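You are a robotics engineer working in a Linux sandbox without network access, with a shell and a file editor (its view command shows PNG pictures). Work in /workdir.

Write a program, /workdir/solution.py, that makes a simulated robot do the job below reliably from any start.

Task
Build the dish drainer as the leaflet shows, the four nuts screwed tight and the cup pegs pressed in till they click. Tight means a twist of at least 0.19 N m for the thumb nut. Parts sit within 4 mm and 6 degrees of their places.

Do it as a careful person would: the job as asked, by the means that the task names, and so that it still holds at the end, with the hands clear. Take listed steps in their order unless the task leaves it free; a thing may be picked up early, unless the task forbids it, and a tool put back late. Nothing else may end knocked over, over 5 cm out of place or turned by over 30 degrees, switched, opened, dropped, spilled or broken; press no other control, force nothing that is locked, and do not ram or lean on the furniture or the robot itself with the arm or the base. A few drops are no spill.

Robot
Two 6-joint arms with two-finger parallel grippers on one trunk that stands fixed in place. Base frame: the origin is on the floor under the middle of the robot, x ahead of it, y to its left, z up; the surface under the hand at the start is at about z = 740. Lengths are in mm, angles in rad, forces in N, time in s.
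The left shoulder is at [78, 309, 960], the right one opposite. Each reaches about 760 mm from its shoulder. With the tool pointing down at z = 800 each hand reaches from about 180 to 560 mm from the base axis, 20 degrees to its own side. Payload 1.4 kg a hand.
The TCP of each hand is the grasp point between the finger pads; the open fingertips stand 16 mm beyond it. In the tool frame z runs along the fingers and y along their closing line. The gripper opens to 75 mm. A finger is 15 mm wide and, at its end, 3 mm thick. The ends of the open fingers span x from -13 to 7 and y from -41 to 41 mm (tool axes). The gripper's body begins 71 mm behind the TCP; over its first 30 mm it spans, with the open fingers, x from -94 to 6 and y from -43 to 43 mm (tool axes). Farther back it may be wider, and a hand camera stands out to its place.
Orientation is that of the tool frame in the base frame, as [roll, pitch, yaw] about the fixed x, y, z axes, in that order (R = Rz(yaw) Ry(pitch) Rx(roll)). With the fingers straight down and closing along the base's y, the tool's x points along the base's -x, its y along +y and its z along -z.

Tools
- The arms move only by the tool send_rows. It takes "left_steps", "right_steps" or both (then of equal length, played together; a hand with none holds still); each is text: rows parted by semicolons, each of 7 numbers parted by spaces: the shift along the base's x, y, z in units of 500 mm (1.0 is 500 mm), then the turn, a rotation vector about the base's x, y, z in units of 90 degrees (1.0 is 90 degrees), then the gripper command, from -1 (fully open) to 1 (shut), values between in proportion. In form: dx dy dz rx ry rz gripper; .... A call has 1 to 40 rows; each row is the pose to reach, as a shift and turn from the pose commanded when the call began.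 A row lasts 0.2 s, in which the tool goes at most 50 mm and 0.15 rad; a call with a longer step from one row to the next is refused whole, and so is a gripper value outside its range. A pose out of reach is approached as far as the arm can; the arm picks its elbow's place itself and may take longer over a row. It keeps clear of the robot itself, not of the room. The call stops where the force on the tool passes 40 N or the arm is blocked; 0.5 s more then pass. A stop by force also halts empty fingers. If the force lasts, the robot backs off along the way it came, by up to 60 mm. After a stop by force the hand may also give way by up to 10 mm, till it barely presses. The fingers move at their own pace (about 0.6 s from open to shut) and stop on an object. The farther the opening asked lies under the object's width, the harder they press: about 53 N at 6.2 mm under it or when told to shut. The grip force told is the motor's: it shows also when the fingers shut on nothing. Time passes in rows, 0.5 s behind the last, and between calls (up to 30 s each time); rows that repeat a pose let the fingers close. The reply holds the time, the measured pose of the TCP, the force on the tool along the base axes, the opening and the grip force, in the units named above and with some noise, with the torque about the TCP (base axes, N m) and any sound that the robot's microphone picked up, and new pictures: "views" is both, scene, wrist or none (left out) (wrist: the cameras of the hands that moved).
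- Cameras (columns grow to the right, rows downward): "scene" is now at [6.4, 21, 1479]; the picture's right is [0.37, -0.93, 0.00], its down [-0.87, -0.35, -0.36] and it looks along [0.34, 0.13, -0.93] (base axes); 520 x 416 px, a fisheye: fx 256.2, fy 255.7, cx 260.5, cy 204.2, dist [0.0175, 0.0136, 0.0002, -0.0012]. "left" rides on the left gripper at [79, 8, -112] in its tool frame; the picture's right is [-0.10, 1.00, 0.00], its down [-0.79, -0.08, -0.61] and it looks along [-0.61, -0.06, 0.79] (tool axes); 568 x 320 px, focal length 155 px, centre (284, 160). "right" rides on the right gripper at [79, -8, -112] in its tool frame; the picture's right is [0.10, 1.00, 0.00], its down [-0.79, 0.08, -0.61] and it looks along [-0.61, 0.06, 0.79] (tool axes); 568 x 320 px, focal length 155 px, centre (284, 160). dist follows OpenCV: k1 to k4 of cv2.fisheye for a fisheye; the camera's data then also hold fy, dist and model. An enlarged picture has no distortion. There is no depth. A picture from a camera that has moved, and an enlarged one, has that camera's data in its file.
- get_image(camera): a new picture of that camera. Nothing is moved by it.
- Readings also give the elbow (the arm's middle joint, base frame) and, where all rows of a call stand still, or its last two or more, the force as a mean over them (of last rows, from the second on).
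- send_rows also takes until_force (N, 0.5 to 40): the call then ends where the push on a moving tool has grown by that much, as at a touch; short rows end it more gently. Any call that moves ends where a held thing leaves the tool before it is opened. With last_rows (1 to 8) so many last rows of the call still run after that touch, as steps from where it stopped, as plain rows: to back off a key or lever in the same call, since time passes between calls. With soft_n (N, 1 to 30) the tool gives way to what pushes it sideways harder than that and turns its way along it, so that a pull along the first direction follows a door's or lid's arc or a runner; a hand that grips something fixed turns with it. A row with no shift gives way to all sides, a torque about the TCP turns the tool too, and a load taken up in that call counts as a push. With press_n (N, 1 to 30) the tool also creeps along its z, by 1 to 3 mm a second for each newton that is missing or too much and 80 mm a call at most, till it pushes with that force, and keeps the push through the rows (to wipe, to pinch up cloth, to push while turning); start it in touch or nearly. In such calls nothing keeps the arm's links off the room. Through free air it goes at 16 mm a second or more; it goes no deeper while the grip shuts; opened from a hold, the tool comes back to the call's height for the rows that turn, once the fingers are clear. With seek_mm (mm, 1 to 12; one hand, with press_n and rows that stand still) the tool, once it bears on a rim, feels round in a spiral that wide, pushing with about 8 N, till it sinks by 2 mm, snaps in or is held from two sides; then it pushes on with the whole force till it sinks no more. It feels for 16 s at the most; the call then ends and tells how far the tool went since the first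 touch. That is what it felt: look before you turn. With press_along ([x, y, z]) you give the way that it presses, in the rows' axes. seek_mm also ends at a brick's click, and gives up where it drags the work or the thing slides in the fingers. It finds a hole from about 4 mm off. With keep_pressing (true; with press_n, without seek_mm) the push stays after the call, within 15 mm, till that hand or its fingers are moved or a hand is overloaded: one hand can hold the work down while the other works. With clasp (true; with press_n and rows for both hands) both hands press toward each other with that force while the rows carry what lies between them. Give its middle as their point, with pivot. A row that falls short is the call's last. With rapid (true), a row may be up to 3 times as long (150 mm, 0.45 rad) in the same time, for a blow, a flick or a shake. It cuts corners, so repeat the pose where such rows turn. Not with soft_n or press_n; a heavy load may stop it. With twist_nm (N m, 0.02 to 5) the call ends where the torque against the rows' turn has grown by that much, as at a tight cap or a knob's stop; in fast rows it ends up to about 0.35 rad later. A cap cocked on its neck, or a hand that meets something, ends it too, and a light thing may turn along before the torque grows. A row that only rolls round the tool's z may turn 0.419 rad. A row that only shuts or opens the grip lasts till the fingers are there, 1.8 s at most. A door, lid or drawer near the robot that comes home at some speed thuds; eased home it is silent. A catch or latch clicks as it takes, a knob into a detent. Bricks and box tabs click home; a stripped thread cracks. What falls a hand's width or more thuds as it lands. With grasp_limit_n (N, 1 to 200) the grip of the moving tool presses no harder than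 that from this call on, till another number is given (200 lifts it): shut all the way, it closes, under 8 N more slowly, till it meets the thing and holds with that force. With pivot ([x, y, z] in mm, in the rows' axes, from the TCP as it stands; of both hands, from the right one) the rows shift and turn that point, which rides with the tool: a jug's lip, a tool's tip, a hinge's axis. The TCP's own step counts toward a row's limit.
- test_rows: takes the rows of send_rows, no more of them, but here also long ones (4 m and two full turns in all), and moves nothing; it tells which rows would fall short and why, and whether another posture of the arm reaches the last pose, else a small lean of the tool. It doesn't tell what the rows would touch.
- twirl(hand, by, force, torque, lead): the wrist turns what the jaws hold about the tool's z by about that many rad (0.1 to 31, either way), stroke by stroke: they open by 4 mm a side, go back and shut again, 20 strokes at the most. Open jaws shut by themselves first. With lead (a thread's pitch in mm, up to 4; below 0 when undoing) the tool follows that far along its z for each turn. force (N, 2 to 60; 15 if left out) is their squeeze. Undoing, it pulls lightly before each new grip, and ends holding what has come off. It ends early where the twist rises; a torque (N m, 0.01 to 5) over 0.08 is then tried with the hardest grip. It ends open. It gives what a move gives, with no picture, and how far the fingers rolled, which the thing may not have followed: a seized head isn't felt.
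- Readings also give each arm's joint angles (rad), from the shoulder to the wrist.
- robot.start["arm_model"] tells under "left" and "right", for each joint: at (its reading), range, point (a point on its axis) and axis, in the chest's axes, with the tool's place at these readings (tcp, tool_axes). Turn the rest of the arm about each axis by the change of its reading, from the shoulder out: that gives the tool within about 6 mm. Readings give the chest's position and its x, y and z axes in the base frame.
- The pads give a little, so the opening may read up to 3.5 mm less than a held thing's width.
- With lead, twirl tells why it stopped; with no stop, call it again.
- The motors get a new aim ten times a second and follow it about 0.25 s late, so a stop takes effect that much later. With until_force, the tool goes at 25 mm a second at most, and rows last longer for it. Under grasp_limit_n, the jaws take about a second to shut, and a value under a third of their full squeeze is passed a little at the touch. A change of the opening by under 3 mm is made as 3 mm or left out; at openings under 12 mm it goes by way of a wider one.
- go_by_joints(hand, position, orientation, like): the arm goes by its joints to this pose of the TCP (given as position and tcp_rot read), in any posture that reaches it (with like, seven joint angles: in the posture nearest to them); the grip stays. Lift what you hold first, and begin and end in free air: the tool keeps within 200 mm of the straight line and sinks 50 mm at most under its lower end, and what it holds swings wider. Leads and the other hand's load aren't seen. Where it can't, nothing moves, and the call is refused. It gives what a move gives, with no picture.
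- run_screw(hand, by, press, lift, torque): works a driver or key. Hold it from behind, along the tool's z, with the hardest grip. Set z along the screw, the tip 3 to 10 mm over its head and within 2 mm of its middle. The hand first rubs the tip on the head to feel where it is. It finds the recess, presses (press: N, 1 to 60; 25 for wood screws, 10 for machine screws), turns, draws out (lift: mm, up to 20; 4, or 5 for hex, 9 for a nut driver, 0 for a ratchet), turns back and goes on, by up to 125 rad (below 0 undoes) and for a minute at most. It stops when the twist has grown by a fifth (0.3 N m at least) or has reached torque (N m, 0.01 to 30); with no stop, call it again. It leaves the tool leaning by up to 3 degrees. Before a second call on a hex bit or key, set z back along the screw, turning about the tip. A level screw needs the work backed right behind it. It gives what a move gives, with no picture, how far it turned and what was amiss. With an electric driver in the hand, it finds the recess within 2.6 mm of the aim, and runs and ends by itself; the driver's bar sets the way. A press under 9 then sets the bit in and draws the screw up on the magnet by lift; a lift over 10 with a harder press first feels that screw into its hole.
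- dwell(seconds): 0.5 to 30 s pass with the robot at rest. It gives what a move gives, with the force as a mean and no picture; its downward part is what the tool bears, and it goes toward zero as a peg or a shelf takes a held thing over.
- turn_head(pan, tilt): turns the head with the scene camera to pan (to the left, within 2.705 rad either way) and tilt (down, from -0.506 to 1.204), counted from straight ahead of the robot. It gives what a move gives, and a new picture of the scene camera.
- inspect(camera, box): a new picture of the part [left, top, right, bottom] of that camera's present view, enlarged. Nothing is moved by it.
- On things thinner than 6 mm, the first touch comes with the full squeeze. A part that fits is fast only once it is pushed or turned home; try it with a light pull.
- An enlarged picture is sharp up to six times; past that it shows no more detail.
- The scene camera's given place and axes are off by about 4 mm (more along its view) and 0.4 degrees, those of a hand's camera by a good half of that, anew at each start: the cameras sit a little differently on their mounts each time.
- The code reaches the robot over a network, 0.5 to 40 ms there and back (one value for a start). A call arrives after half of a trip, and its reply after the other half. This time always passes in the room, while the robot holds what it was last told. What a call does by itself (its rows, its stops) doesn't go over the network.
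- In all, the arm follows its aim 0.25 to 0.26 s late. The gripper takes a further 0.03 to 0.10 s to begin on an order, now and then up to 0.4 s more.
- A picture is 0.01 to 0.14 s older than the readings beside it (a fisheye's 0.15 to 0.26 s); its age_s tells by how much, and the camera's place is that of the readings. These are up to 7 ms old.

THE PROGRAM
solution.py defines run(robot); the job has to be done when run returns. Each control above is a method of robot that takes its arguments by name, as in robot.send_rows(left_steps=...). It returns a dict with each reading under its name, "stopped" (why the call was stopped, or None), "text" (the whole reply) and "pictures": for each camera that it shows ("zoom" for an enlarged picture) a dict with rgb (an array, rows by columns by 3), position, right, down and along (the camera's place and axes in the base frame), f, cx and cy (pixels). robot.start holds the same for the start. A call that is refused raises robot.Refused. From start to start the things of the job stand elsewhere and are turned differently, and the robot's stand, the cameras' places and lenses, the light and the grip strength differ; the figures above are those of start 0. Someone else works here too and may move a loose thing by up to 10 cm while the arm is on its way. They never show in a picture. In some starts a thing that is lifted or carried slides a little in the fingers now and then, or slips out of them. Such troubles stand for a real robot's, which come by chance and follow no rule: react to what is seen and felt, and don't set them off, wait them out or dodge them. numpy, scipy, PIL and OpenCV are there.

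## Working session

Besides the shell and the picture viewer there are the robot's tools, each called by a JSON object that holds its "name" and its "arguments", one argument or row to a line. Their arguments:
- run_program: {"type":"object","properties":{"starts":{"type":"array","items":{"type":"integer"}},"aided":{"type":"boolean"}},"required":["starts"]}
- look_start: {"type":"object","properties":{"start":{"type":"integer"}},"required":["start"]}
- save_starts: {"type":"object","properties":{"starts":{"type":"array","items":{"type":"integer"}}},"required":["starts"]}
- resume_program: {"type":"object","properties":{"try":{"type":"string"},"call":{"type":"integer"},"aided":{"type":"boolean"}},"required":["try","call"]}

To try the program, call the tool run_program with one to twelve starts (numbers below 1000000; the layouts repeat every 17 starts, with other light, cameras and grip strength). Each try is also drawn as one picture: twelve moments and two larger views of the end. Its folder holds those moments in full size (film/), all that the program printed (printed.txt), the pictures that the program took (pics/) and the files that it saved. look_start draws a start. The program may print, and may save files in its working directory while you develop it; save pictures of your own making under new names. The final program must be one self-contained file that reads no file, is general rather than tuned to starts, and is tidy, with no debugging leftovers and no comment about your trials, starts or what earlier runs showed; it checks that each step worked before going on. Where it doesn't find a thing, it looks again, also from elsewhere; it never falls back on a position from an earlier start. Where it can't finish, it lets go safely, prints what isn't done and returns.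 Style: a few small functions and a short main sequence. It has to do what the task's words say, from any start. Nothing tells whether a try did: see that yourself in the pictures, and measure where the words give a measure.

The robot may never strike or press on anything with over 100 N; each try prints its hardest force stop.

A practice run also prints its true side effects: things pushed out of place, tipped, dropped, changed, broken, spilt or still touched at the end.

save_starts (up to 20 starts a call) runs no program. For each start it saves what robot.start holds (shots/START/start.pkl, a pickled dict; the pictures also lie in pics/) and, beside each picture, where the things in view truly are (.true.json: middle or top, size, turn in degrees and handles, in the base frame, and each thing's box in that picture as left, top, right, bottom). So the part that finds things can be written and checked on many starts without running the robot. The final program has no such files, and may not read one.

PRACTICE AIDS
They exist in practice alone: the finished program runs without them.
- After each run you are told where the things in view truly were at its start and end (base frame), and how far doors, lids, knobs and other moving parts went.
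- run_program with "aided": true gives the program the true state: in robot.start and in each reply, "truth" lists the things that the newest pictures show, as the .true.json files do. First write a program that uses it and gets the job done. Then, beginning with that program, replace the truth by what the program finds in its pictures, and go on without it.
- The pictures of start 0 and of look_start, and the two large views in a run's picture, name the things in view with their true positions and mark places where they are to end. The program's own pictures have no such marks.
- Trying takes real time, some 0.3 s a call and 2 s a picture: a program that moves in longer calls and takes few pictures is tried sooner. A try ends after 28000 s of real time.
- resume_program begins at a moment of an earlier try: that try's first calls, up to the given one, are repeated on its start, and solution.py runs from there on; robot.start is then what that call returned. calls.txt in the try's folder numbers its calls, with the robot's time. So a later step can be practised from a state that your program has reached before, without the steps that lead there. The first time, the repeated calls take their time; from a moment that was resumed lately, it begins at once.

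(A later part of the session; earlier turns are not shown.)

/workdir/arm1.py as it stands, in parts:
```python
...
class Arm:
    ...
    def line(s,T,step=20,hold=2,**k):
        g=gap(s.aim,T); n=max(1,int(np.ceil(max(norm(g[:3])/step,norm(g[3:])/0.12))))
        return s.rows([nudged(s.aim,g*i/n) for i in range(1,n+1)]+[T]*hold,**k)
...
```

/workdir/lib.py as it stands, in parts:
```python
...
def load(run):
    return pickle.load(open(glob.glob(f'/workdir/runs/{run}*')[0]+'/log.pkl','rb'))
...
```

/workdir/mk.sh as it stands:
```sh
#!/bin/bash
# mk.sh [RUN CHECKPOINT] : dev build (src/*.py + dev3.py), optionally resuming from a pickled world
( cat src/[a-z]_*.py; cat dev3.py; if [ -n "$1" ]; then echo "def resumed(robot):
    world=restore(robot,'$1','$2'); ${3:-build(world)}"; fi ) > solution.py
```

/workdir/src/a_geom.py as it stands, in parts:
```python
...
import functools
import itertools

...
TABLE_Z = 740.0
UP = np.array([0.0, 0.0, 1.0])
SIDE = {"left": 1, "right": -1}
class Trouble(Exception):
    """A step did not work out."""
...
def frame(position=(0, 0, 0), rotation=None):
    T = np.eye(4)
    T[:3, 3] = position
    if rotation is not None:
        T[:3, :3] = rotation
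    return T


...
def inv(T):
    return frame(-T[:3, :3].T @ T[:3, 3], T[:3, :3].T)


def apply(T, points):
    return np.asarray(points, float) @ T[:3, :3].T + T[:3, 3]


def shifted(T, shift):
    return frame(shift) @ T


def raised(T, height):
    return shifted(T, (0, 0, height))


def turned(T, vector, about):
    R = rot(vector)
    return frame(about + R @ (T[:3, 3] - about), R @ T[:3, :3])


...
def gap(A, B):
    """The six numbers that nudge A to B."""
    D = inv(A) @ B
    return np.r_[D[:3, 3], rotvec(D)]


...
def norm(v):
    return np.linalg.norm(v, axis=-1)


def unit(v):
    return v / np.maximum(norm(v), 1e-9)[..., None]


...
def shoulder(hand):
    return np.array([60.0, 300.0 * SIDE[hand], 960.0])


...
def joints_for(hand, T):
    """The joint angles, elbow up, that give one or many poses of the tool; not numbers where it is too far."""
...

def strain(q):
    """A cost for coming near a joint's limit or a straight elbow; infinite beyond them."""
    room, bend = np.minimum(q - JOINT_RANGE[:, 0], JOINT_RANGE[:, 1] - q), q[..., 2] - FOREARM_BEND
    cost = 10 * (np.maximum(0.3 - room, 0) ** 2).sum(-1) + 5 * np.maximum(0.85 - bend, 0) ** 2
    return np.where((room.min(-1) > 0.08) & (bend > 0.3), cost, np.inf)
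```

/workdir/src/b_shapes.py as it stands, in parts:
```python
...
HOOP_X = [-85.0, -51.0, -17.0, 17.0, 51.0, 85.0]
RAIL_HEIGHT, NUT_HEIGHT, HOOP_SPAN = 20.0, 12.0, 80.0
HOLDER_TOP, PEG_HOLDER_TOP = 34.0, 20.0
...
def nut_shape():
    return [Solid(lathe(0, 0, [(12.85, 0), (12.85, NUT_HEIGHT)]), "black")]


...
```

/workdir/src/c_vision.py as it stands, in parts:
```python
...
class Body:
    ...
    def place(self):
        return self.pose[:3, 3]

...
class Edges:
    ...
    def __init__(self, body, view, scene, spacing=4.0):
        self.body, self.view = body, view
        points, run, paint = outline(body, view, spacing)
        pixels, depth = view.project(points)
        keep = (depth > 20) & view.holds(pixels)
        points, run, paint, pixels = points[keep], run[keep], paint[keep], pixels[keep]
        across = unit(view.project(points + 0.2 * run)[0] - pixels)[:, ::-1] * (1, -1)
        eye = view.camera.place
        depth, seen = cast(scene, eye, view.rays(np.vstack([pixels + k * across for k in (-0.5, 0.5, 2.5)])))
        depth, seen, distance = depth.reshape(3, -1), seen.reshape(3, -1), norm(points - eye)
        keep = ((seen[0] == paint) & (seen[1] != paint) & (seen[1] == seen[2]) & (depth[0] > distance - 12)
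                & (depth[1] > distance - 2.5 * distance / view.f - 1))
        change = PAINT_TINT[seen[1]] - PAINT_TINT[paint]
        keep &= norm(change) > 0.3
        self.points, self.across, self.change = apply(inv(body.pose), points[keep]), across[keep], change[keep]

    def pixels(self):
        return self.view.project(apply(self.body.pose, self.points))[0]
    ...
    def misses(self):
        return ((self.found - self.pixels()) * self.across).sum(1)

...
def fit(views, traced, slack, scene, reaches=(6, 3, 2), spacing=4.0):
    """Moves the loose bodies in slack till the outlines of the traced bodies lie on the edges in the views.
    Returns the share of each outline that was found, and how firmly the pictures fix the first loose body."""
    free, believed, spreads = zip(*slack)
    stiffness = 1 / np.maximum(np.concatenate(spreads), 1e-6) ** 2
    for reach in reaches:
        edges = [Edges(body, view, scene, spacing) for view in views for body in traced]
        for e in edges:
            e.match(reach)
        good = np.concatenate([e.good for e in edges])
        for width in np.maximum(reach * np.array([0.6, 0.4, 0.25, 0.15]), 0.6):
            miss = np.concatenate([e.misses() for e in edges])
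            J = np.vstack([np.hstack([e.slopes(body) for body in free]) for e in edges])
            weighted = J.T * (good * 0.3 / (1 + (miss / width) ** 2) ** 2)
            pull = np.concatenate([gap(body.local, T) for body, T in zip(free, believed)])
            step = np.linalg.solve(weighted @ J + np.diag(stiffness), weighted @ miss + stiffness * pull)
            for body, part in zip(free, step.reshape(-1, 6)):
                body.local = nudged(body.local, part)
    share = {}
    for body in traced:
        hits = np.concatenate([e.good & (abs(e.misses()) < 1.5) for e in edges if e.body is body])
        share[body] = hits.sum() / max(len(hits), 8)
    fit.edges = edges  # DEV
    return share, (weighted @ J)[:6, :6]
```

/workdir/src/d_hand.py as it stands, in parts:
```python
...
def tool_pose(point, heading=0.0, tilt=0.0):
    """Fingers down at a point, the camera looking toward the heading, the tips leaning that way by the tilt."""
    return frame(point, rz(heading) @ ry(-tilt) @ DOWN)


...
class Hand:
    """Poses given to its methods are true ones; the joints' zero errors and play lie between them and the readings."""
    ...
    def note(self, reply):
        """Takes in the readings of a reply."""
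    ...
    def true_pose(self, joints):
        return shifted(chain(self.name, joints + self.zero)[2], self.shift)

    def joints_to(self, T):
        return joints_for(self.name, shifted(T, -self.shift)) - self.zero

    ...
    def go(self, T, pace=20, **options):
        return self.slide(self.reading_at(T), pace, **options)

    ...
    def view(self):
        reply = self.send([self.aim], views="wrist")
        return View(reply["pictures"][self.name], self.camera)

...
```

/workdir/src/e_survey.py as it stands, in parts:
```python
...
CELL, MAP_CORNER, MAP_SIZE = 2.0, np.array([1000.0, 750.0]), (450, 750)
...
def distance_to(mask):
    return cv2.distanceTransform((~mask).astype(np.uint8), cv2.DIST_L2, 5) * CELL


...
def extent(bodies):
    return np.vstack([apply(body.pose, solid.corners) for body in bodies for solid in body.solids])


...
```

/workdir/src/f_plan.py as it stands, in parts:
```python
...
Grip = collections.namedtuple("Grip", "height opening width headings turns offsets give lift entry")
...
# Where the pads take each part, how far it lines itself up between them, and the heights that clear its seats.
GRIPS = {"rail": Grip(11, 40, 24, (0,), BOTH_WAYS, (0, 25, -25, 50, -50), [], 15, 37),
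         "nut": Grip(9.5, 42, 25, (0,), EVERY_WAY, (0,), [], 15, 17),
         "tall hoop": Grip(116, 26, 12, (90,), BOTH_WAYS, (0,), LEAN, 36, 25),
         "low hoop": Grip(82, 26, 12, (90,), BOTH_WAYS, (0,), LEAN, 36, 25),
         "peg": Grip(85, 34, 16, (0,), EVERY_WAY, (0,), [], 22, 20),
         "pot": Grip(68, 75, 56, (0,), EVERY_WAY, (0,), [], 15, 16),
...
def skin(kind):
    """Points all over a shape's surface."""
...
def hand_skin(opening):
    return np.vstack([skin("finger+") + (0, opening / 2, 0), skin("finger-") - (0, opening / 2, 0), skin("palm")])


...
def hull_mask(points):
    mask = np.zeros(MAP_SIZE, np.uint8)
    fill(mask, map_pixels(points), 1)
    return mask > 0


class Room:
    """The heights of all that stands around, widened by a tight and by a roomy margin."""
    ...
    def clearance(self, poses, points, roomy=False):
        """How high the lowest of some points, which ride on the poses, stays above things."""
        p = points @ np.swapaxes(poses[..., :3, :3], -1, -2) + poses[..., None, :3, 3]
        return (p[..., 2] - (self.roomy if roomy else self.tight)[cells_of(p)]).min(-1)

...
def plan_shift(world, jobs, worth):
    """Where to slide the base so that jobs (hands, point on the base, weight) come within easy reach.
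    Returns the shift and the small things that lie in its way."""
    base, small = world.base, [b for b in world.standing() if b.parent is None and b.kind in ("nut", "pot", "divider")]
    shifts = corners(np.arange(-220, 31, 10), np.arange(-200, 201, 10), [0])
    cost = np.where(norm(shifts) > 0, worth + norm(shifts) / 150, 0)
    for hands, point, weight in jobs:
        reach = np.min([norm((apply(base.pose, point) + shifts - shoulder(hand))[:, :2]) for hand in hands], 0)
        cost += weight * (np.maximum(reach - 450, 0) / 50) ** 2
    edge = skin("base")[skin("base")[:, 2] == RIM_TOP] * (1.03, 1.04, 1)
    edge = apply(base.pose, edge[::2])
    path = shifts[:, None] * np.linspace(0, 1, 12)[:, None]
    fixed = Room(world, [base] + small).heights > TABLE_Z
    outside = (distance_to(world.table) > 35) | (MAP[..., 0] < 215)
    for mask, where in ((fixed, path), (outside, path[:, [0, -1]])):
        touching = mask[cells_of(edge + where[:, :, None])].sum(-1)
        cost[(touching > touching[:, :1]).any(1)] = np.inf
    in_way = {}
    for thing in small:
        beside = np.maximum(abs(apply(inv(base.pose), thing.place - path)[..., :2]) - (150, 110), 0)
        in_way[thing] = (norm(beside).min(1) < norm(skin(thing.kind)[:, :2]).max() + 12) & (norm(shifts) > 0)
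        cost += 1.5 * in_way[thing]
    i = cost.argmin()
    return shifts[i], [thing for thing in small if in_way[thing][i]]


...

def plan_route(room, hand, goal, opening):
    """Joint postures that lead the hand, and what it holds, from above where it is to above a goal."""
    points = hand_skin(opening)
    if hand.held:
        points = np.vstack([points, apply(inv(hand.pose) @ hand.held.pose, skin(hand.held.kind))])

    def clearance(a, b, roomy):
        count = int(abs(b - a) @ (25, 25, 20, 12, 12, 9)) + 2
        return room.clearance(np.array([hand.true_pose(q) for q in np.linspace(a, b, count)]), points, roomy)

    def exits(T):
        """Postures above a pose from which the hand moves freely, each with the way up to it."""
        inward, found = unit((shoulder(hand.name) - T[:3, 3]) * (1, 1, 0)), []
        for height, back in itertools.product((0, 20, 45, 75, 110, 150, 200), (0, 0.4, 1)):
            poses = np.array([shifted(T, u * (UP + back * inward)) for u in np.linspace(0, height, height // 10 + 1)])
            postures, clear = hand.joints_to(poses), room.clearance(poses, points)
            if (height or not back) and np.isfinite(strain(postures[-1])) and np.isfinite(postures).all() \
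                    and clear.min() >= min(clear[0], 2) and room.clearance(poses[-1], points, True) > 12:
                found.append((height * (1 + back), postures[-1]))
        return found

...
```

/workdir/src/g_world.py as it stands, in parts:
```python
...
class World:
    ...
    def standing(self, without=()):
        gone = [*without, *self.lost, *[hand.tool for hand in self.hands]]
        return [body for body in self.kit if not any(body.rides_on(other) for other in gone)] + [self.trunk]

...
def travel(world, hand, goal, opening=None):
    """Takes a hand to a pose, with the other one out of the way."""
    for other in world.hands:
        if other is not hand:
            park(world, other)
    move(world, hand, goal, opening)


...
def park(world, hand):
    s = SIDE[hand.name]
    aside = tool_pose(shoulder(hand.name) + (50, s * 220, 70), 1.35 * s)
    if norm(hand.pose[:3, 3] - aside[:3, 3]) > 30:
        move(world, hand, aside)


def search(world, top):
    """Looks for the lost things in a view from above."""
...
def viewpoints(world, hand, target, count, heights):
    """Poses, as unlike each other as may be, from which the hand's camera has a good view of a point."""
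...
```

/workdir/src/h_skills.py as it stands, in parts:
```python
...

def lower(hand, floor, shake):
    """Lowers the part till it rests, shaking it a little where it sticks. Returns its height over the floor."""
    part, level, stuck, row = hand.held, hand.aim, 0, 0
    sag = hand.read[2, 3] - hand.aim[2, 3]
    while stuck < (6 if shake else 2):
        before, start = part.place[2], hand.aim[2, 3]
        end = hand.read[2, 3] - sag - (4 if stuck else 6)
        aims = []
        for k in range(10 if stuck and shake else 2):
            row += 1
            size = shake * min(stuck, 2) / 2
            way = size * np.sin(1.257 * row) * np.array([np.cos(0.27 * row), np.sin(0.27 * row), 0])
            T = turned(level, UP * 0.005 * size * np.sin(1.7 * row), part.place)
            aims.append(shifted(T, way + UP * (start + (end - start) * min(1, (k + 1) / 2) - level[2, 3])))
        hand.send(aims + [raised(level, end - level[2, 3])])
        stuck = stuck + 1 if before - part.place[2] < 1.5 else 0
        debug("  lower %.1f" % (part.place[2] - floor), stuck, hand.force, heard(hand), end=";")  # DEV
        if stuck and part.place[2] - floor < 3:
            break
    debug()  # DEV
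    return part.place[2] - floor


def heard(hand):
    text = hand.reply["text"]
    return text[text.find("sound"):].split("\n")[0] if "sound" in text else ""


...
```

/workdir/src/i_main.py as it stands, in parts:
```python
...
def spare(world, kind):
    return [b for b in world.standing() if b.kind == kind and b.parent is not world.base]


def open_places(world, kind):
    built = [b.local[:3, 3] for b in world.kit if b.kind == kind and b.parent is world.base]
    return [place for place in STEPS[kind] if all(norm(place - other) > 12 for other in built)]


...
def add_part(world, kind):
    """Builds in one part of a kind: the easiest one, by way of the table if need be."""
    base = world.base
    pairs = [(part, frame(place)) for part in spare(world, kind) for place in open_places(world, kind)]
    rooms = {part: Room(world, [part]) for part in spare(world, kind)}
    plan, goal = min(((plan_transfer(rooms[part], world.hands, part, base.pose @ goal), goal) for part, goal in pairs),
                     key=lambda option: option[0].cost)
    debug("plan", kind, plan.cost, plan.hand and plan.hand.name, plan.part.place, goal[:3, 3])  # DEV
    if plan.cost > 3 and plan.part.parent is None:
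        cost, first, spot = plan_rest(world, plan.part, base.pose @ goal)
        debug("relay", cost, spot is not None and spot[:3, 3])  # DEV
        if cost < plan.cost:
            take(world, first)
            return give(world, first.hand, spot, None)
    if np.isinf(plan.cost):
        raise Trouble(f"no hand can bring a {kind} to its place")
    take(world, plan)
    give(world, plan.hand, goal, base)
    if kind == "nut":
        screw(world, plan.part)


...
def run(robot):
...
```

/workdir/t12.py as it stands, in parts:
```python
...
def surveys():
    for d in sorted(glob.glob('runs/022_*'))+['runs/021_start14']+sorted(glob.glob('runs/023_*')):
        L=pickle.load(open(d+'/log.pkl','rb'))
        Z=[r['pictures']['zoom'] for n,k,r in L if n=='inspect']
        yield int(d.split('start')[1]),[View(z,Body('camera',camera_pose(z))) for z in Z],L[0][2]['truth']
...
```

```bash
cd /workdir && python - <<'E'
p='/workdir/src/a_geom.py'; s=open(p).read()
s=s.replace('def strain(q):','def strain(q, margin=0.08):').replace("(room.min(-1) > 0.08) & (bend > 0.3)","(room.min(-1) > margin) & (bend > 0.22 + margin)")
open(p,'w').write(s)
p='/workdir/src/f_plan.py'; s=open(p).read()
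s=s.replace("np.isfinite(strain(postures[-1])) and","np.isfinite(strain(postures[-1], 0.02 * bool(height))) and")
open(p,'w').write(s)
p='/workdir/src/g_world.py'; s=open(p).read()
s=s.replace("(50, s * 220, 70), 1.35 * s)","(50, s * 240, 60), 1.35 * s, 0.2)")
open(p,'w').write(s)
E
cat > dry.py <<'E'
import sys,time,traceback
exec(open('lib.py').read())
D=pickle.load(open('v/surveys.pkl','rb')); START=load('021')[0][2]; K=np.ones(6); OUT=[]
V='-v' in sys.argv
def debug(*a,**k):
    if V and a and not str(a[0]).startswith(' '): print(*a)
    if a and a[0]=='plan': OUT.append(f'{(a[3] or "X")[0]}{a[2]:.1f}')
    if a and a[0]=='relay': OUT.append(f'R{a[1]:.1f}')
    if a and a[0]=='shift': OUT.append('|'+(f'S{a[1][:2]}{len(a[2])}' if a[1].any() else ''))
    if a and a[0]=='strokes': OUT.append(f'({a[2][0]:.0f},{a[2][1]-a[2][2]:.0f})')
def snap(*a): pass
def checkpoint(*a): pass
class Fake:
    start=START
def send(self,aims,**o):
    A=[self.aim]+list(aims)
    for a,b in zip(A,A[1:]): assert norm(gap(a,b)[:3])<50 and norm(gap(a,b)[3:])<.15,gap(a,b)
    self.aim=T=aims[-1]; n=self.name; q=joints_for(n,T); assert np.isfinite(q).all()
    w=(1-self.grip)*37.5
    if w<1: w=GRIPS[self.held.kind].width-1 if self.held else 20
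    Fake.rows+=len(aims)
    return self.note({n+'_position':T[:3,3],n+'_tcp_rot':Rotation.from_matrix(T[:3,:3]).as_euler('xyz'),n+'_opening':w,n+'_contact_force':[0,0,0],n+'_torque':[0,0,1],n+'_joint angles':np.insert(q,2,0),'stopped':'twist' if 'twist_nm' in o else None,'text':'sound click'})
Hand.send=send
def look(world,hand,traced,*a): return {b:1 for b in traced}
def survey(world):
    for h in world.hands: park(world,h)
    for b,T in zip(world.kit,D[L][0]): b.local=T
    world.lost=set(); world.clutter=D[L][1]; world.table=hull_mask(extent(world.kit))
def calibrate_camera(*a): pass
def calibrate_arm(world,hand):
    for p in viewpoints(world,hand,world.base.place,7,(160,220)): travel(world,hand,p)
def lower(hand,floor,*a):
    hand.go(raised(hand.pose,floor-hand.held.place[2])); return 0
for L in [int(a) for a in sys.argv[1:] if a!='-v'] or range(17):
    OUT.clear(); Fake.rows=0; t=time.time()
    try: run(Fake())
    except Exception as e: OUT.append('FAIL '+str(e)+' @'+'>'.join(f.name for f in traceback.extract_tb(e.__traceback__)[2:]))
    print(L,f'{time.time()-t:.0f}s {Fake.rows*.2:.0f}s',*OUT,flush=True)
E
export OMP_NUM_THREADS=1; (python dry.py 0 1 2 3 4 5 6 7 8 > /tmp/o1 & python dry.py 9 10 11 12 13 14 15 16 >/tmp/o2; wait; cat /tmp/o1 /tmp/o2)
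```

```text
0 11s 402s |S[-130.  -10.]2 l0.0 l0.3 | l0.0 (0,156) l0.0 (0,156) r0.8 (0,132) r1.6 (10,156) | r0.0 r0.1 FAIL the right hand finds no free way to [377. -10. 901.] @build>add_part>give>travel>move>plan_route
1 10s 425s |S[-130.   20.]2 l0.1 l2.3 | r0.0 (0,156) r0.0 (0,156) r0.0 (0,156) r2.1 (10,156) | r0.1 r0.1 FAIL the right hand finds no free way to [403. -13. 901.] @build>add_part>give>travel>move>plan_route
2 10s 393s |S[-140.  -50.]2 l0.0 l0.7 | r0.0 (0,84) l0.0 (10,156) l0.0 (0,156) r0.8 (0,120) | r0.5 r1.2 FAIL the right hand finds no free way to [453.  53. 899.] @build>add_part>give>travel>move>plan_route
3 10s 553s |S[-90.  20.]1 l0.3 l2.2 | r0.0 (0,156) r0.0 (0,156) r0.7 (28,84) r1.0 (42,84) | r0.9 r2.1 r4.2 | r0.0 r0.0 r1.7 | l0.0 l0.3 l1.0 | r0.0 | r0.3
4 12s 416s |S[-180.  -10.]3 l0.0 l0.0 | l0.0 (0,156) l0.0 (0,156) l0.0 (0,144) r1.0 (0,156) | r0.4 r0.7 FAIL the right hand finds no free way to [387. 101. 899.] @build>add_part>give>travel>move>plan_route
5 9s 378s |S[-110.  -30.]1 l0.0 l1.0 | l0.0 (10,156) l0.0 (0,156) l0.4 (0,132) l1.0 (10,84) | r0.7 r1.3 FAIL the right hand finds no free way to [444.  78. 899.] @build>add_part>give>travel>move>plan_route
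6 10s 437s |S[-150.  -10.]3 l0.0 l0.0 | l0.0 (0,156) l0.0 (0,156) l0.0 (0,156) l0.2 (0,156) | r0.0 r0.0 FAIL the right hand finds no free way to [309. -50. 901.] @build>add_part>give>travel>move>plan_route
7 10s 400s |S[-80. -10.]2 l0.1 l0.5 | l0.0 (10,156) l0.0 (0,156) r0.0 (0,96) r0.2 (0,120) | r0.1 r0.1 FAIL the right hand finds no free way to [412.  -2. 901.] @build>add_part>give>travel>move>plan_route
8 12s 424s |S[-120.  -20.]2 l0.0 l0.0 | r0.0 (0,120) l0.0 (0,156) l0.0 (0,156) l0.0 (0,144) | r0.8 r1.6 FAIL the right hand finds no free way to [396. 128. 898.] @build>add_part>give>travel>move>plan_route
9 11s 361s |S[-30. -20.]0 l0.0 l0.0 | r0.0 (0,96) l0.0 (0,156) l0.2 (0,156) r1.7 (0,132) | r0.2 r0.4 FAIL the right hand finds no free way to [367.  84. 900.] @build>add_part>give>travel>move>plan_route
10 12s 412s |S[-140.  -10.]2 l0.1 l0.4 | l0.0 (10,156) r0.0 (0,144) l0.0 (0,156) r1.0 (0,132) | r0.3 r0.4 r1.0 FAIL the right hand finds no free way to [426.  65. 899.] @build>add_part>give>travel>move>plan_route
11 8s 411s |S[-110.   20.]2 l0.0 l1.6 | r0.0 (0,156) r0.0 (0,156) l0.0 (0,156) r0.1 (0,156) | r0.4 r1.3 FAIL the right hand finds no free way to [387.  37. 901.] @build>add_part>give>travel>move>plan_route
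12 11s 426s |S[-130.   20.]3 l0.0 l0.2 | l0.0 (0,156) r0.7 (0,156) r1.6 (0,144) r1.7 (10,156) | r0.1 r0.1 FAIL the right hand finds no free way to [387.  19. 901.] @build>add_part>give>travel>move>plan_route
13 10s 390s |S[-110.   10.]0 l0.0 l0.0 | l0.0 (0,156) r0.0 (0,156) r0.0 (0,156) r1.1 (0,156) |S[  0. -30.]0 r0.1 r0.3 FAIL the right hand finds no free way to [369.  71. 900.] @build>add_part>give>travel>move>plan_route
14 6s 293s |S[-140.  -10.]3 l0.4 l1.5 | l0.0 (0,156) l1.5 (10,156) Xinf Rinf FAIL no hand can bring a nut to its place @build>add_part
15 18s 667s |S[-90.  30.]2 l0.1 l0.4 | r0.0 (0,156) r0.0 (0,156) r0.8 (48,84) l0.8 (35,84) | r0.5 r1.4 r2.5 | r0.0 r0.0 r1.6 | l0.0 l0.0 l0.7 | r1.2 | Xinf R3.9 l0.0
16 3s 160s |S[-110.   30.]2 l0.0 Xinf Rinf FAIL no hand can bring a rail to its place @build>add_part
```

```bash
cd /workdir && python - <<'E'
p='/workdir/src/f_plan.py'; s=open(p).read()
a=s.index('def plan_route')
s=s[:a]+'''def exits(room, hand, T, points):
    """Postures with room around them that lie in a straight, rising line from a pose; and the length of each line."""
    inward, found = unit((shoulder(hand.name) - T[:3, 3]) * (1, 1, 0)), []
    for height, back in [(0, 0), *itertools.product((20, 45, 75, 110, 150, 200), (0, 0.4, 1))]:
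        poses = np.array([shifted(T, u * (UP + back * inward)) for u in np.linspace(0, height, height // 8 + 1)])
        postures, clear = hand.joints_to(poses), room.clearance(poses, points)
        if (not height or np.isfinite(strain(postures[1:], 0.02)).all()) and clear.min() >= min(clear[0], 2) \\
                and room.clearance(poses[-1], points, True) > 12:
            found.append((postures[-1], height * (1 + back) / 2))
    return found


def plan_route(room, hand, goal, opening):
    """Joint postures that lead the hand, and what it holds, from above where it is to above a goal."""
    points = hand_skin(opening)
    if hand.held:
        points = np.vstack([points, apply(inv(hand.pose) @ hand.held.pose, skin(hand.held.kind))])
    starts, ends = exits(room, hand, hand.pose, points), exits(room, hand, goal, points)
    draws = np.random.default_rng(0).uniform((220, -150, 830, -2.6, -0.1), (520, 480, 1100, 2.6, 0.6), (300, 5))
    poses = np.array([tool_pose(draw[:3] * (1, SIDE[hand.name], 1), *draw[3:]) for draw in draws])
    poses = poses[np.isfinite(strain(hand.joints_to(poses)))]
    stops = np.array([q for q, _ in ends + starts] + list(hand.joints_to(poses[room.clearance(poses, points, True) > 20])))
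    length = norm((stops[:, None] - stops) * (400, 350, 300, 200, 200, 130)) + 40
    to_go = (length[:, :len(ends)] + [extra for _, extra in ends]).min(1, initial=np.inf)
    to_go[:len(ends)] = [extra for _, extra in ends]
    queue, reached = [(extra + to_go[i], extra, [i]) for i, (_, extra) in enumerate(starts, len(ends))], set()
    for _ in range(6000):
        if not queue or not ends:
            break
        heapq.heapify(queue) if not reached else None
        _, so_far, path = heapq.heappop(queue)
        if path[-1] in reached:
            continue
        if len(path) > 1:
            leg = np.linspace(*stops[path[-2:]], int(length[path[-2], path[-1]] / 16))[1:-1]
            if any(room.clearance(hand.true_pose(q), points, True) < 12 for q in [*leg[2::4], *leg]):
                continue
        if path[-1] < len(ends):
            return stops[path]
        reached.add(path[-1])
        for i, step in enumerate(length[path[-1]]):
            heapq.heappush(queue, (so_far + step + to_go[i], so_far + step, path + [i]))
    raise Trouble(f"the {hand.name} hand finds no free way to {goal[:3, 3].round()}")


'''
s=s.replace('''    queue, reached = [(extra + to_go[i], extra, [i]) for i, (_, extra) in enumerate(starts, len(ends))], set()
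''','''    queue, reached = sorted((extra + to_go[i], extra, [i]) for i, (_, extra) in enumerate(starts, len(ends))), set()
''').replace("        heapq.heapify(queue) if not reached else None\n","")
s=s.replace("            heapq.heappush(queue, (so_far + step + to_go[i], so_far + step, path + [i]))","            if i not in reached:\n                heapq.heappush(queue, (so_far + step + to_go[i], so_far + step, path + [i]))")
open(p,'w').write(s)
p='/workdir/src/i_main.py'; s=open(p).read()
s=s.replace('''    pairs = [(part, frame(place)) for part in spare(world, kind) for place in open_places(world, kind)]
''','''    places = open_places(world, kind)
    if kind != "nut":
        side = shoulder("left" if spare(world, kind)[0].place[1] > 0 else "right")
        places = [max(places, key=lambda place: norm(apply(base.pose, place) - side))]
    pairs = [(part, frame(place)) for part in spare(world, kind) for place in places]
''')
open(p,'w').write(s)
E
sed -i 's/^import itertools/import heapq\nimport itertools/' src/a_geom.py
cat > dryall.sh <<'E'
export OMP_NUM_THREADS=1; (python dry.py 0 1 2 3 4 5 6 7 8 > /tmp/o1 & python dry.py 9 10 11 12 13 14 15 16 >/tmp/o2; wait; cat /tmp/o1 /tmp/o2)
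E
bash dryall.sh; python dry.py -v 16
```

```text
0 10s 692s |S[-130.  -10.]2 l0.3 l0.1 | l0.0 (0,156) l0.0 (0,156) r0.8 (0,132) r1.6 (10,156) | r0.1 r0.1 r0.0 | r1.5 r0.0 r0.0 | l0.0 l0.0 l0.0 | r0.0 | Xinf R2.5 r0.0
1 8s 657s |S[-130.   20.]2 l0.5 l0.6 | r0.0 (0,156) r0.0 (0,156) r0.0 (0,156) r2.1 (10,156) | r0.2 r0.1 r0.4 | r1.5 r0.0 r0.0 | l0.0 l0.0 l0.0 | r0.7 | r0.0
2 8s 645s |S[-140.  -50.]2 l0.7 l0.0 | r0.0 (0,84) l0.0 (10,156) l0.0 (0,156) r0.8 (0,120) | r1.3 r1.2 r1.6 | r1.8 r0.1 r0.1 | l0.0 l0.2 l0.7 | r0.0 | r0.0
3 8s 572s |S[-90.  20.]1 l0.7 l1.8 | r0.0 (0,156) r0.0 (0,156) r0.7 (28,84) r1.0 (42,84) | r1.9 r2.1 r3.1 | r1.6 r0.0 r0.1 | l1.0 l0.3 l0.0 | r0.0 | r0.3
4 9s 666s |S[-180.  -10.]3 l0.0 l0.0 | l0.0 (0,156) l0.0 (0,156) l0.0 (0,144) r1.0 (0,156) | r1.1 r0.7 r0.7 | r1.6 r0.1 r0.0 | l0.0 l0.0 l0.0 | r0.0 | r0.0
5 8s 632s |S[-110.  -30.]1 l0.3 l1.0 | l0.0 (10,156) l0.0 (0,156) l0.4 (0,132) l1.0 (10,84) | r1.5 r1.3 r1.2 | r2.2 r0.1 r0.1 | l0.0 l0.0 l0.1 | r0.0 | r0.0
6 9s 724s |S[-150.  -10.]3 l0.0 l0.0 | l0.0 (0,156) l0.0 (0,156) l0.0 (0,156) l0.2 (0,156) | r0.0 r0.0 r0.0 | r0.1 r0.0 r1.5 | l0.7 l0.3 l0.0 | r1.6 | Xinf R3.6 l0.1
7 8s 642s |S[-80. -10.]2 l0.5 l0.1 | l0.0 (10,156) l0.0 (0,156) r0.0 (0,96) r0.2 (0,120) | r0.3 r0.1 r0.1 | r1.5 r0.0 r0.0 | l0.0 l0.0 l0.0 | r0.0 | r0.0
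8 8s 692s |S[-120.  -20.]2 l0.0 l0.0 | r0.0 (0,120) l0.0 (0,156) l0.0 (0,156) l0.0 (0,144) | l2.4 r1.6 r1.3 | r1.8 r0.1 r0.0 | l0.0 l0.2 l0.7 | r0.0 | r0.0
9 9s 611s |S[-30. -20.]0 l0.0 l0.0 | r0.0 (0,96) l0.0 (0,156) l0.2 (0,156) r1.7 (0,132) | r0.9 r0.4 r0.2 | r1.5 r0.0 r0.0 | l0.0 l0.0 l0.0 | r0.0 | r0.0
10 9s 634s |S[-140.  -10.]2 l0.4 l0.1 | l0.0 (10,156) r0.0 (0,144) l0.0 (0,156) r1.0 (0,132) | r0.7 r0.4 r0.7 | r1.6 r0.1 r0.0 | l0.0 l0.0 l0.0 | r3.2 R4.2 | r0.0
11 9s 644s |S[-110.   20.]2 l0.1 l1.3 | r0.0 (0,156) r0.0 (0,156) l0.0 (0,156) r0.1 (0,156) | r0.7 r1.3 r2.4 | r1.5 r0.0 r0.0 | l0.0 l0.0 l0.0 | r1.1 | r0.0
12 9s 664s |S[-130.   20.]3 l0.2 l0.1 | l0.0 (0,156) r0.7 (0,156) r1.6 (0,144) r1.7 (10,156) | r0.3 r0.1 r0.3 | r1.5 r0.0 r0.0 | l0.0 l0.0 l0.3 | r0.0 | r0.0
13 8s 627s |S[-110.   10.]0 l0.0 l0.0 | l0.0 (0,156) r0.0 (0,156) r0.0 (0,156) r1.1 (0,156) |S[  0. -30.]0 r0.7 r0.3 r0.4 | r1.5 r0.0 r0.0 | l0.0 l0.0 l0.0 | r0.4 | r0.0
14 5s 312s |S[-140.  -10.]3 l1.5 l0.4 | l0.0 (0,156) l1.5 (10,156) Xinf Rinf FAIL no hand can bring a nut to its place @build>add_part
15 9s 690s |S[-90.  30.]2 l0.4 l0.1 | r0.0 (0,156) r0.0 (0,156) r0.8 (48,84) l0.8 (35,84) | r2.0 r1.4 r1.3 | r1.6 r0.0 r0.0 | l0.6 l0.0 l0.5 | r1.2 | Xinf R3.9 l0.0
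16 2s 191s |S[-110.   30.]2 l0.1 Xinf Rinf FAIL no hand can bring a rail to its place @build>add_part
shift [-110.   30.    0.] ['divider', 'nut']
plan rail 0.08461594994075237 left [458.5  215.52 740.  ] [ 0. 78.  8.]
plan rail inf None [382.89 156.73 740.  ] [ 0. -2.  8.]
relay inf False
16 3s 191s |S[-110.   30.]2 l0.1 Xinf Rinf FAIL no hand can bring a rail to its place @build>add_part
```

```bash
cd /workdir && python - <<'E'
p='/workdir/src/f_plan.py'; s=open(p).read()
s=s.replace('''    fixed = Room(world, [base] + small).heights > TABLE_Z
''','''    fixed = Room(world, [base] + small).heights > TABLE_Z
    rails = np.any([hull_mask(extent([b])) for b in world.standing([base]) if b.kind == "rail"] + [fixed & False], 0)
''').replace('''((fixed, path), (outside, path[:, [0, -1]]))''','''((fixed, path), (distance_to(rails) < 14, path[:, [0, -1]]), (outside, path[:, [0, -1]]))''')
s=s.replace('"rail": Grip(11, 40,','"rail": Grip(11, 36,').replace('"nut": Grip(9.5, 42,','"nut": Grip(9.5, 38,')
open(p,'w').write(s)
E
python dry.py 16 2; ./mk.sh
```

```text
16 5s 302s |S[-110.   10.]2 l0.1 l0.0 | r0.0 (0,156) l0.0 (0,156) Xinf Rinf FAIL no hand can bring a nut to its place @build>add_part
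2 8s 653s |S[-140.  -50.]2 l0.7 l0.0 | r0.0 (0,84) l0.0 (10,156) l0.0 (0,156) r0.2 (0,120) | r1.3 r1.2 r1.6 | r1.8 r0.1 r0.1 | l0.0 l0.2 l0.7 | r0.0 | r0.0/workdir/src/e_survey.py:52: RuntimeWarning: overflow encountered in multiply
  return cv2.distanceTransform((~mask).astype(np.uint8), cv2.DIST_L2, 5) * CELL
```

{"name": "run_program", "arguments": {
  "starts": [12],
  "aided": true
}}

```text
start 12: the program ran to its end; ended at 203 s after 138 calls; force stops 0; side effects: none; picture: runs/025_start12/film.png
truly, at the start (base frame, mm): drainer base middle [474.0, -48.0, 761.0], turned -89.0 degrees; drainer rail middle [389.0, 154.0, 750.0], turned -2.0 degrees; drainer rail middle [478.0, 240.0, 750.0], turned 1.0 degrees; tall hoop middle [512.0, -276.0, 806.0], turned -1.0 degrees; tall hoop middle [470.0, -275.0, 806.0], turned -1.0 degrees; tall hoop middle [428.0, -274.0, 806.0], turned -1.0 degrees; low hoop middle [386.0, -273.0, 788.0], turned -1.0 degrees; low hoop middle [344.0, -272.0, 788.0], turned -1.0 degrees; low hoop middle [302.0, -272.0, 788.0], turned -1.0 degrees; cutlery pot middle [351.0, -498.0, 780.0], turned 178.0 degrees; pot divider middle [429.0, -431.0, 790.0], turned 34.0 degrees; thumb nut middle [298.0, -28.0, 747.0], turned -130.0 degrees; thumb nut middle [320.0, 307.0, 747.0], turned 162.0 degrees; thumb nut middle [324.0, -83.0, 747.0], turned 24.0 degrees; thumb nut middle [275.0, -171.0, 747.0], turned 178.0 degrees; cup peg middle [458.0, 313.0, 795.0], turned -76.0 degrees
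truly, at the end (base frame, mm): drainer base middle [474.0, -48.0, 761.0], turned -89.0 degrees; drainer rail middle [389.0, 154.0, 750.0], turned -2.0 degrees; drainer rail middle [478.0, 240.0, 750.0], turned 1.0 degrees; tall hoop middle [512.0, -276.0, 806.0], turned -1.0 degrees; tall hoop middle [470.0, -275.0, 806.0], turned -1.0 degrees; tall hoop middle [428.0, -274.0, 806.0], turned -1.0 degrees; low hoop middle [386.0, -273.0, 788.0], turned -1.0 degrees; low hoop middle [344.0, -272.0, 788.0], turned -1.0 degrees; low hoop middle [302.0, -272.0, 788.0], turned -1.0 degrees; pot divider middle [429.0, -431.0, 790.0], turned 34.0 degrees; thumb nut middle [298.0, -28.0, 747.0], turned -130.0 degrees; thumb nut middle [320.0, 307.0, 747.0], turned 162.0 degrees; thumb nut middle [361.0, -399.0, 747.0], turned 83.0 degrees; thumb nut middle [275.0, -171.0, 747.0], turned 178.0 degrees; cup peg middle [458.0, 313.0, 795.0], turned -76.0 degrees; cup peg middle [512.0, 326.0, 795.0], turned -76.0 degrees
^^^^^^^^^^^^^^^^^^^^^^^^^^^^^^^^^
  File "solution.py", line 1403, in slide_base
    take(world, plan)
    ~~~~^^^^^^^^^^^^^
  File "solution.py", line 1242, in take
    look_at(world, hand, part, search_mm)
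    ~~~~~~~^^^^^^^^^^^^^^^^^^^^^^^^^^^^^^
  File "solution.py", line 1233, in look_at
    raise Trouble(f"the {part.kind} is not where it was")
<run_path>.Trouble: the nut is not where it was

real time 70
```

```bash
cd /workdir && grep -v '^   \[s' runs/025*/debug.txt | cut -c1-260 | head -70
```

```text
find base 0.74 [480.3 -37.7 740. ]
find hoop holder 0.4 [ 412.8 -266.2  740. ]
find peg holder 0.68 [520.6 340.  740. ]
find rail 0.94 [484.7 252.5 740. ]
find rail 0.93 [394.8 164.4 740. ]
find divider 0.85 [ 433.7 -422.9  740. ]
find pot 0.85 [ 356.7 -492.   740. ]
find nut 1.0 [329.4 -75.  740. ]
find nut 1.0 [ 279.5 -163.3  740. ]
find nut 1.0 [325.  319.9 740. ]
find nut 1.0 [302.9 -19.5 740. ]
camera [-0.  -0.5  5.7  0.4 -0.1  0.2] [np.float64(0.9026548672566371), np.float64(0.9819819819819819)]
camera [ 0.1 -1.4  3.7  0.7  0.1 -1.3] [np.float64(0.9142857142857143), np.float64(0.912)]
left share 0.89 [ 4.9 21.7 -0. ] [-25.1 -27.4  67.7]
left share 0.76 [ 0.2 -0.5 -1.7] [21.3 13.5  0. ]
left share 0.79 [-2.7 -3.5 -4.2] [ 2.1 -1.7 -2.5]
left share 0.79 [-2.1  1.6 -0.8] [-7.4 -3.5 -2.7]
left share 0.85 [-4.  -2.1 -0.5] [-3.1  4.4 -4.4]
left share 0.92 [ 4.3 -2.3  3.3] [ 2.1 10.6  1.2]
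left share 0.81 [-0.7  0.3 -3.7] [-6.6 -4.6  2.6]
zero [-2.3 -2.1  7.4 -7.  17.2 63.2] [ 1.6 11.7 -0.3]
right share 0.62 [  8.9 -14.2  -0.9] [-57.4  23.6 -94.3]
right share 0.88 [ 7.7 15.3 -0.4] [21.  32.6  7.4]
right share 0.93 [2.1 1.6 1. ] [11.1 17.4  5.7]
right share 0.70 [-3.7  2.3 -1.4] [7.9 2.1 1.4]
right share 0.88 [-1.1 -2.1 -5. ] [-10.9   1.5   6.2]
right share 0.80 [ 0.4 -4.4 -6. ] [-14.5   1.1   1.2]
right share 0.95 [3.8 1.9 1.2] [-3.2  4.7 -6.1]
zero [-10.9   2.5  15.4  52.4  -0.9  77.5] [16.3  7.6 -0.4]
CHECKPOINT rail 98
shift [-130.   10.    0.] ['nut', 'nut', 'nut']
  look {'nut': 0.45} wrist:[-0.  -0.4  0.3  6.2  0.4 -1.3] nut:[-1.1  2.5 -0.   0.  -0.   0. ]
  look {'nut': 0.5} wrist:[ 0.2  0.   0.7  1.2  2.  -0.2] nut:[-0.2 -0.1 -0.   0.  -0.   0. ]
  grip nut 25.4 [-0.1  0.3 -0.1] [ 0.1 -0.1 -0.4  1.4  0.8 -2.2]
  lifted 24.6 [ 0.1  0.8 -1.7]
  look {'nut': 0.56} wrist:[0. 0. 0. 0. 0. 0.] pinch:[ 0.6  0.  -0.6 -0.2 -7.7  0. ]
  miss [-1.2 -0.2  3.6 -1.9 -2.8  3.4]
  lower 9.6 0 [0.  0.3 1.3] ;  lower 3.7 0 [-0.2 -0.5  1.2] ;  lower -1.7 0 [ 0.3 -0.4  4.5] ;  lower -3.3 0 [-5.2  0.9 20.1] ;  lower -3.8 1 [-4.5  1.1 27.3] ;
  look {'nut': 0.58} wrist:[-0.2 -0.1  0.   0.9 -5.4 -0.9] nut:[-1.7  1.   0.  -0.   0.  -0. ]
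  look {'nut': 0.45} wrist:[-0.2 -0.3 -1.   4.2  1.5 -1.5] nut:[-1.1  2.5 -0.  -0.  -0.  -0. ]
  look {'nut': 0.4} wrist:[-0.  -0.2 -0.2  2.7 -0.3 -0.6] nut:[-0.2  1.3 -0.  -0.   0.   0. ]
Traceback (most recent call last):
  File "solution.py", line 1530, in run
    try: (globals().get('resumed') or _run)(Count(robot))
         ~~~~~~~~~~~~~~~~~~~~~~~~~~~~~~~~~~^^^^^^^^^^^^^^
  File "solution.py", line 1491, in run
    build(world)
    ~~~~~^^^^^^^
  File "solution.py", line 1479, in build
    slide_base(world, jobs_left(world, kind), 2)
    ~~~~~~~~~~^^^^^^^^^^^^^^^^^^^^^^^^^^^^^^^^^^
  File "solution.py", line 1403, in slide_base
    take(world, plan)
    ~~~~^^^^^^^^^^^^^
  File "solution.py", line 1242, in take
    look_at(world, hand, part, search_mm)
    ~~~~~~~^^^^^^^^^^^^^^^^^^^^^^^^^^^^^^
  File "solution.py", line 1233, in look_at
    raise Trouble(f"the {part.kind} is not where it was")
<run_path>.Trouble: the nut is not where it was
```

```bash
cd /workdir && cat > sh.py <<'E'
import sys,glob,cv2,numpy as np
# sh.py RUN n n n  -> v/a.png (stack of snaps), -g gamma, -z only zoom panels
a=[x for x in sys.argv[2:] if x[0]!='-']; d=sorted(glob.glob(f'runs/{sys.argv[1]}*'))[0]; P=[]
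for n in a:
    im=cv2.imread(f'{d}/s{int(n):03d}.jpg')
    ps=[im] if im.shape[0]!=320 else [im[:,i:i+568] for i in range(0,im.shape[1],568)]
    P+=ps[-1:] if '-z' in sys.argv else ps
if '-g' in sys.argv: P=[(255*(p/255.)**.55).astype(np.uint8) for p in P]
h=max(p.shape[0] for p in P); w=max(p.shape[1] for p in P); c=2 if len(P)<=4 or w>600 or ('-z' not in sys.argv) else 3
M=np.zeros((h*((len(P)+c-1)//c),w*c,3),np.uint8)
for k,p in enumerate(P): M[k//c*h:k//c*h+p.shape[0],k%c*w:k%c*w+p.shape[1]]=p
cv2.imwrite('v/a.png',M)
E
python sh.py 025 1 2 3 4 5 6 -z -g
```

```text
(no output)
```

View /workdir/v/a.png

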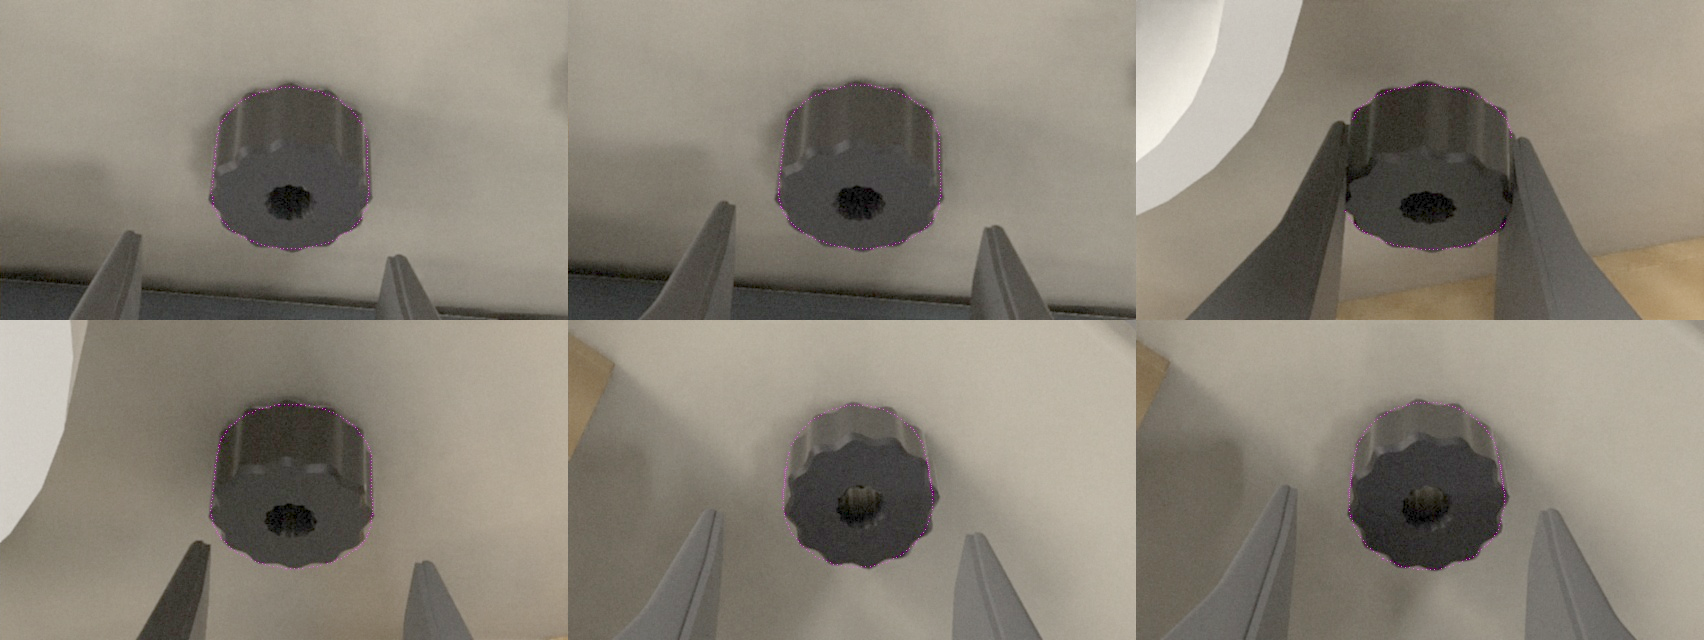

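```bash
cd /workdir && python - <<'E'
p='/workdir/src/c_vision.py'; s=open(p).read()
s=s.replace("self.across[keep], change[keep]","XX")
s=s.replace('''across[keep], change[keep]
''','''across[keep], change[keep]
        self.per_mm = view.f / distance[keep]
''')
s=s.replace("(abs(e.misses()) < 1.5)","(abs(e.misses()) < 1 + 0.5 * e.per_mm)")
s=s.replace('''        for width in np.maximum(reach * np.array([0.6, 0.4, 0.25, 0.15]), 0.6):
''','''        rough = np.concatenate([0.5 + 0.15 * e.per_mm for e in edges])
        for width in np.maximum(reach * np.array([[0.6], [0.4], [0.25], [0.15]]), rough):
''').replace("(good * 0.3 / (1 +","(good * 0.12 / rough ** 2 / (1 +")
s=s.replace("    fit.edges = edges  # DEV\n","")
open(p,'w').write(s)
p='/workdir/src/b_shapes.py'; s=open(p).read()
s=s.replace("[(12.85, 0), (12.85, NUT_HEIGHT)]","[(12.6, 0), (12.6, NUT_HEIGHT)]").replace("20.0, 12.0, 80.0","20.0, 13.5, 80.0")
open(p,'w').write(s)
p='/workdir/src/e_survey.py'; s=open(p).read()
s=s.replace("cv2.DIST_L2, 5) * CELL","cv2.DIST_L2, 5).clip(0, 1e4) * CELL")
open(p,'w').write(s)
p='/workdir/src/h_skills.py'; s=open(p).read()
a=s.index('def lower'); b=s.index('def heard')
s=s[:a]+'''def lower(hand, floor, shake):
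    """Lowers the part till it rests, shaking it a little where it sticks. Returns its height over the floor."""
    part, level, stuck, row = hand.held, hand.aim, 0, 0
    hand.send([raised(level, -2)])
    sag, idle = hand.read[2, 3] - hand.aim[2, 3], hand.force[2]
    while stuck < (6 if shake else 2):
        before, start = part.place[2], hand.aim[2, 3]
        end = hand.read[2, 3] - sag - (3 if stuck else np.clip(before - floor, 3, 5))
        aims = []
        for k in range(10 if stuck and shake else 2):
            row += 1
            size = shake * min(stuck, 2) / 2
            way = size * np.sin(1.257 * row) * np.array([np.cos(0.27 * row), np.sin(0.27 * row), 0])
            T = turned(level, UP * 0.005 * size * np.sin(1.7 * row), part.place)
            aims.append(shifted(T, way + UP * (start + (end - start) * min(1, (k + 1) / 2) - level[2, 3])))
        hand.send(aims + [raised(level, end - level[2, 3])])
        stuck = stuck + 1 if before - part.place[2] < 1.2 or hand.force[2] - idle > 6 else 0
        debug("  lower %.1f" % (part.place[2] - floor), stuck, hand.force, heard(hand), end=";")  # DEV
        if stuck and part.place[2] - floor < 3:
            break
    debug()  # DEV
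    return part.place[2] - floor


'''+s[b:]
open(p,'w').write(s)
E
./mk.sh 025 rail
cat > dbg.sh <<'E'
# dbg.sh RUN [grep -v pattern] : compact debug log
python - "$@" <<'P'
import sys,glob,re
t=open(sorted(glob.glob(f'runs/{sys.argv[1]}*'))[0]+'/debug.txt').read()
t=re.sub(r'\n   \[(s\d+) c(\d+)\]',r' \1c\2',t); t=t.replace('-0. ','0 ').replace(' 0. ',' 0 ').replace('-0.]','0]'); t=re.sub(r'(?<=\S) +',' ',t).replace('[ ','[').replace(' ]',']').replace("'",'').replace('  lower ','')
t=re.sub(r'Traceback.*\n(?=  File.*\n.*\n(.*\n)?\S)','',t,flags=re.S)
L=[l for l in t.split('\n') if not (len(sys.argv)>2 and re.search(sys.argv[2],l))]
print('\n'.join(L))
P
E
```

```text
(no output)
```

{"name": "resume_program", "arguments": {
  "try": "025_start12",
  "call": 98,
  "aided": true
}}

```text
start 12: the program ran to its end; ended at 331 s after 124 calls; force stops 0; side effects: none; picture: runs/026_start12/film.png
truly, at the start (base frame, mm): drainer base middle [474.0, -48.0, 761.0], turned -89.0 degrees; drainer rail middle [389.0, 154.0, 750.0], turned -2.0 degrees; drainer rail middle [478.0, 240.0, 750.0], turned 1.0 degrees; tall hoop middle [512.0, -276.0, 806.0], turned -1.0 degrees; tall hoop middle [470.0, -275.0, 806.0], turned -1.0 degrees; tall hoop middle [428.0, -274.0, 806.0], turned -1.0 degrees; low hoop middle [386.0, -273.0, 788.0], turned -1.0 degrees; low hoop middle [344.0, -272.0, 788.0], turned -1.0 degrees; low hoop middle [302.0, -272.0, 788.0], turned -1.0 degrees; cutlery pot middle [351.0, -498.0, 780.0], turned 178.0 degrees; pot divider middle [429.0, -431.0, 790.0], turned 34.0 degrees; thumb nut middle [298.0, -28.0, 747.0], turned -130.0 degrees; thumb nut middle [320.0, 307.0, 747.0], turned 162.0 degrees; thumb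 nut middle [324.0, -83.0, 747.0], turned 24.0 degrees; thumb nut middle [275.0, -171.0, 747.0], turned 178.0 degrees; cup peg middle [458.0, 313.0, 795.0], turned -76.0 degrees
truly, at the end (base frame, mm): drainer base middle [398.0, -15.0, 761.0], turned -65.0 degrees; drainer rail middle [384.0, 172.0, 750.0], turned 9.0 degrees; drainer rail middle [478.0, 240.0, 750.0], turned 1.0 degrees; tall hoop middle [512.0, -276.0, 806.0], turned -1.0 degrees; tall hoop middle [470.0, -275.0, 806.0], turned -1.0 degrees; tall hoop middle [428.0, -274.0, 806.0], turned -1.0 degrees; low hoop middle [386.0, -273.0, 788.0], turned -1.0 degrees; low hoop middle [344.0, -272.0, 788.0], turned -1.0 degrees; low hoop middle [302.0, -272.0, 788.0], turned -1.0 degrees; cutlery pot middle [351.0, -498.0, 780.0], turned 178.0 degrees; pot divider middle [429.0, -431.0, 790.0], turned 34.0 degrees; thumb nut middle [462.0, -376.0, 747.0], turned -161.0 degrees; thumb nut middle [361.0, -401.0, 747.0], turned 83.0 degrees; thumb nut middle [345.0, -356.0, 747.0], turned 58.0 degrees; cup peg middle [565.0, 339.0, 795.0], turned -76.0 degrees; stopper spoon middle [366.0, -620.0, 787.0], turned -90.0 degrees
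solution.py", line 1481, in build
    slide_base(world, jobs_left(world, kind), 2)
    ~~~~~~~~~~^^^^^^^^^^^^^^^^^^^^^^^^^^^^^^^^^^
  File "solution.py", line 1419, in slide_base
    look_at(world, hand, base, 16)
    ~~~~~~~^^^^^^^^^^^^^^^^^^^^^^^
  File "solution.py", line 1234, in look_at
    raise Trouble(f"the {part.kind} is not where it was")
<run_path>.Trouble: the base is not where it was

real time 61
```

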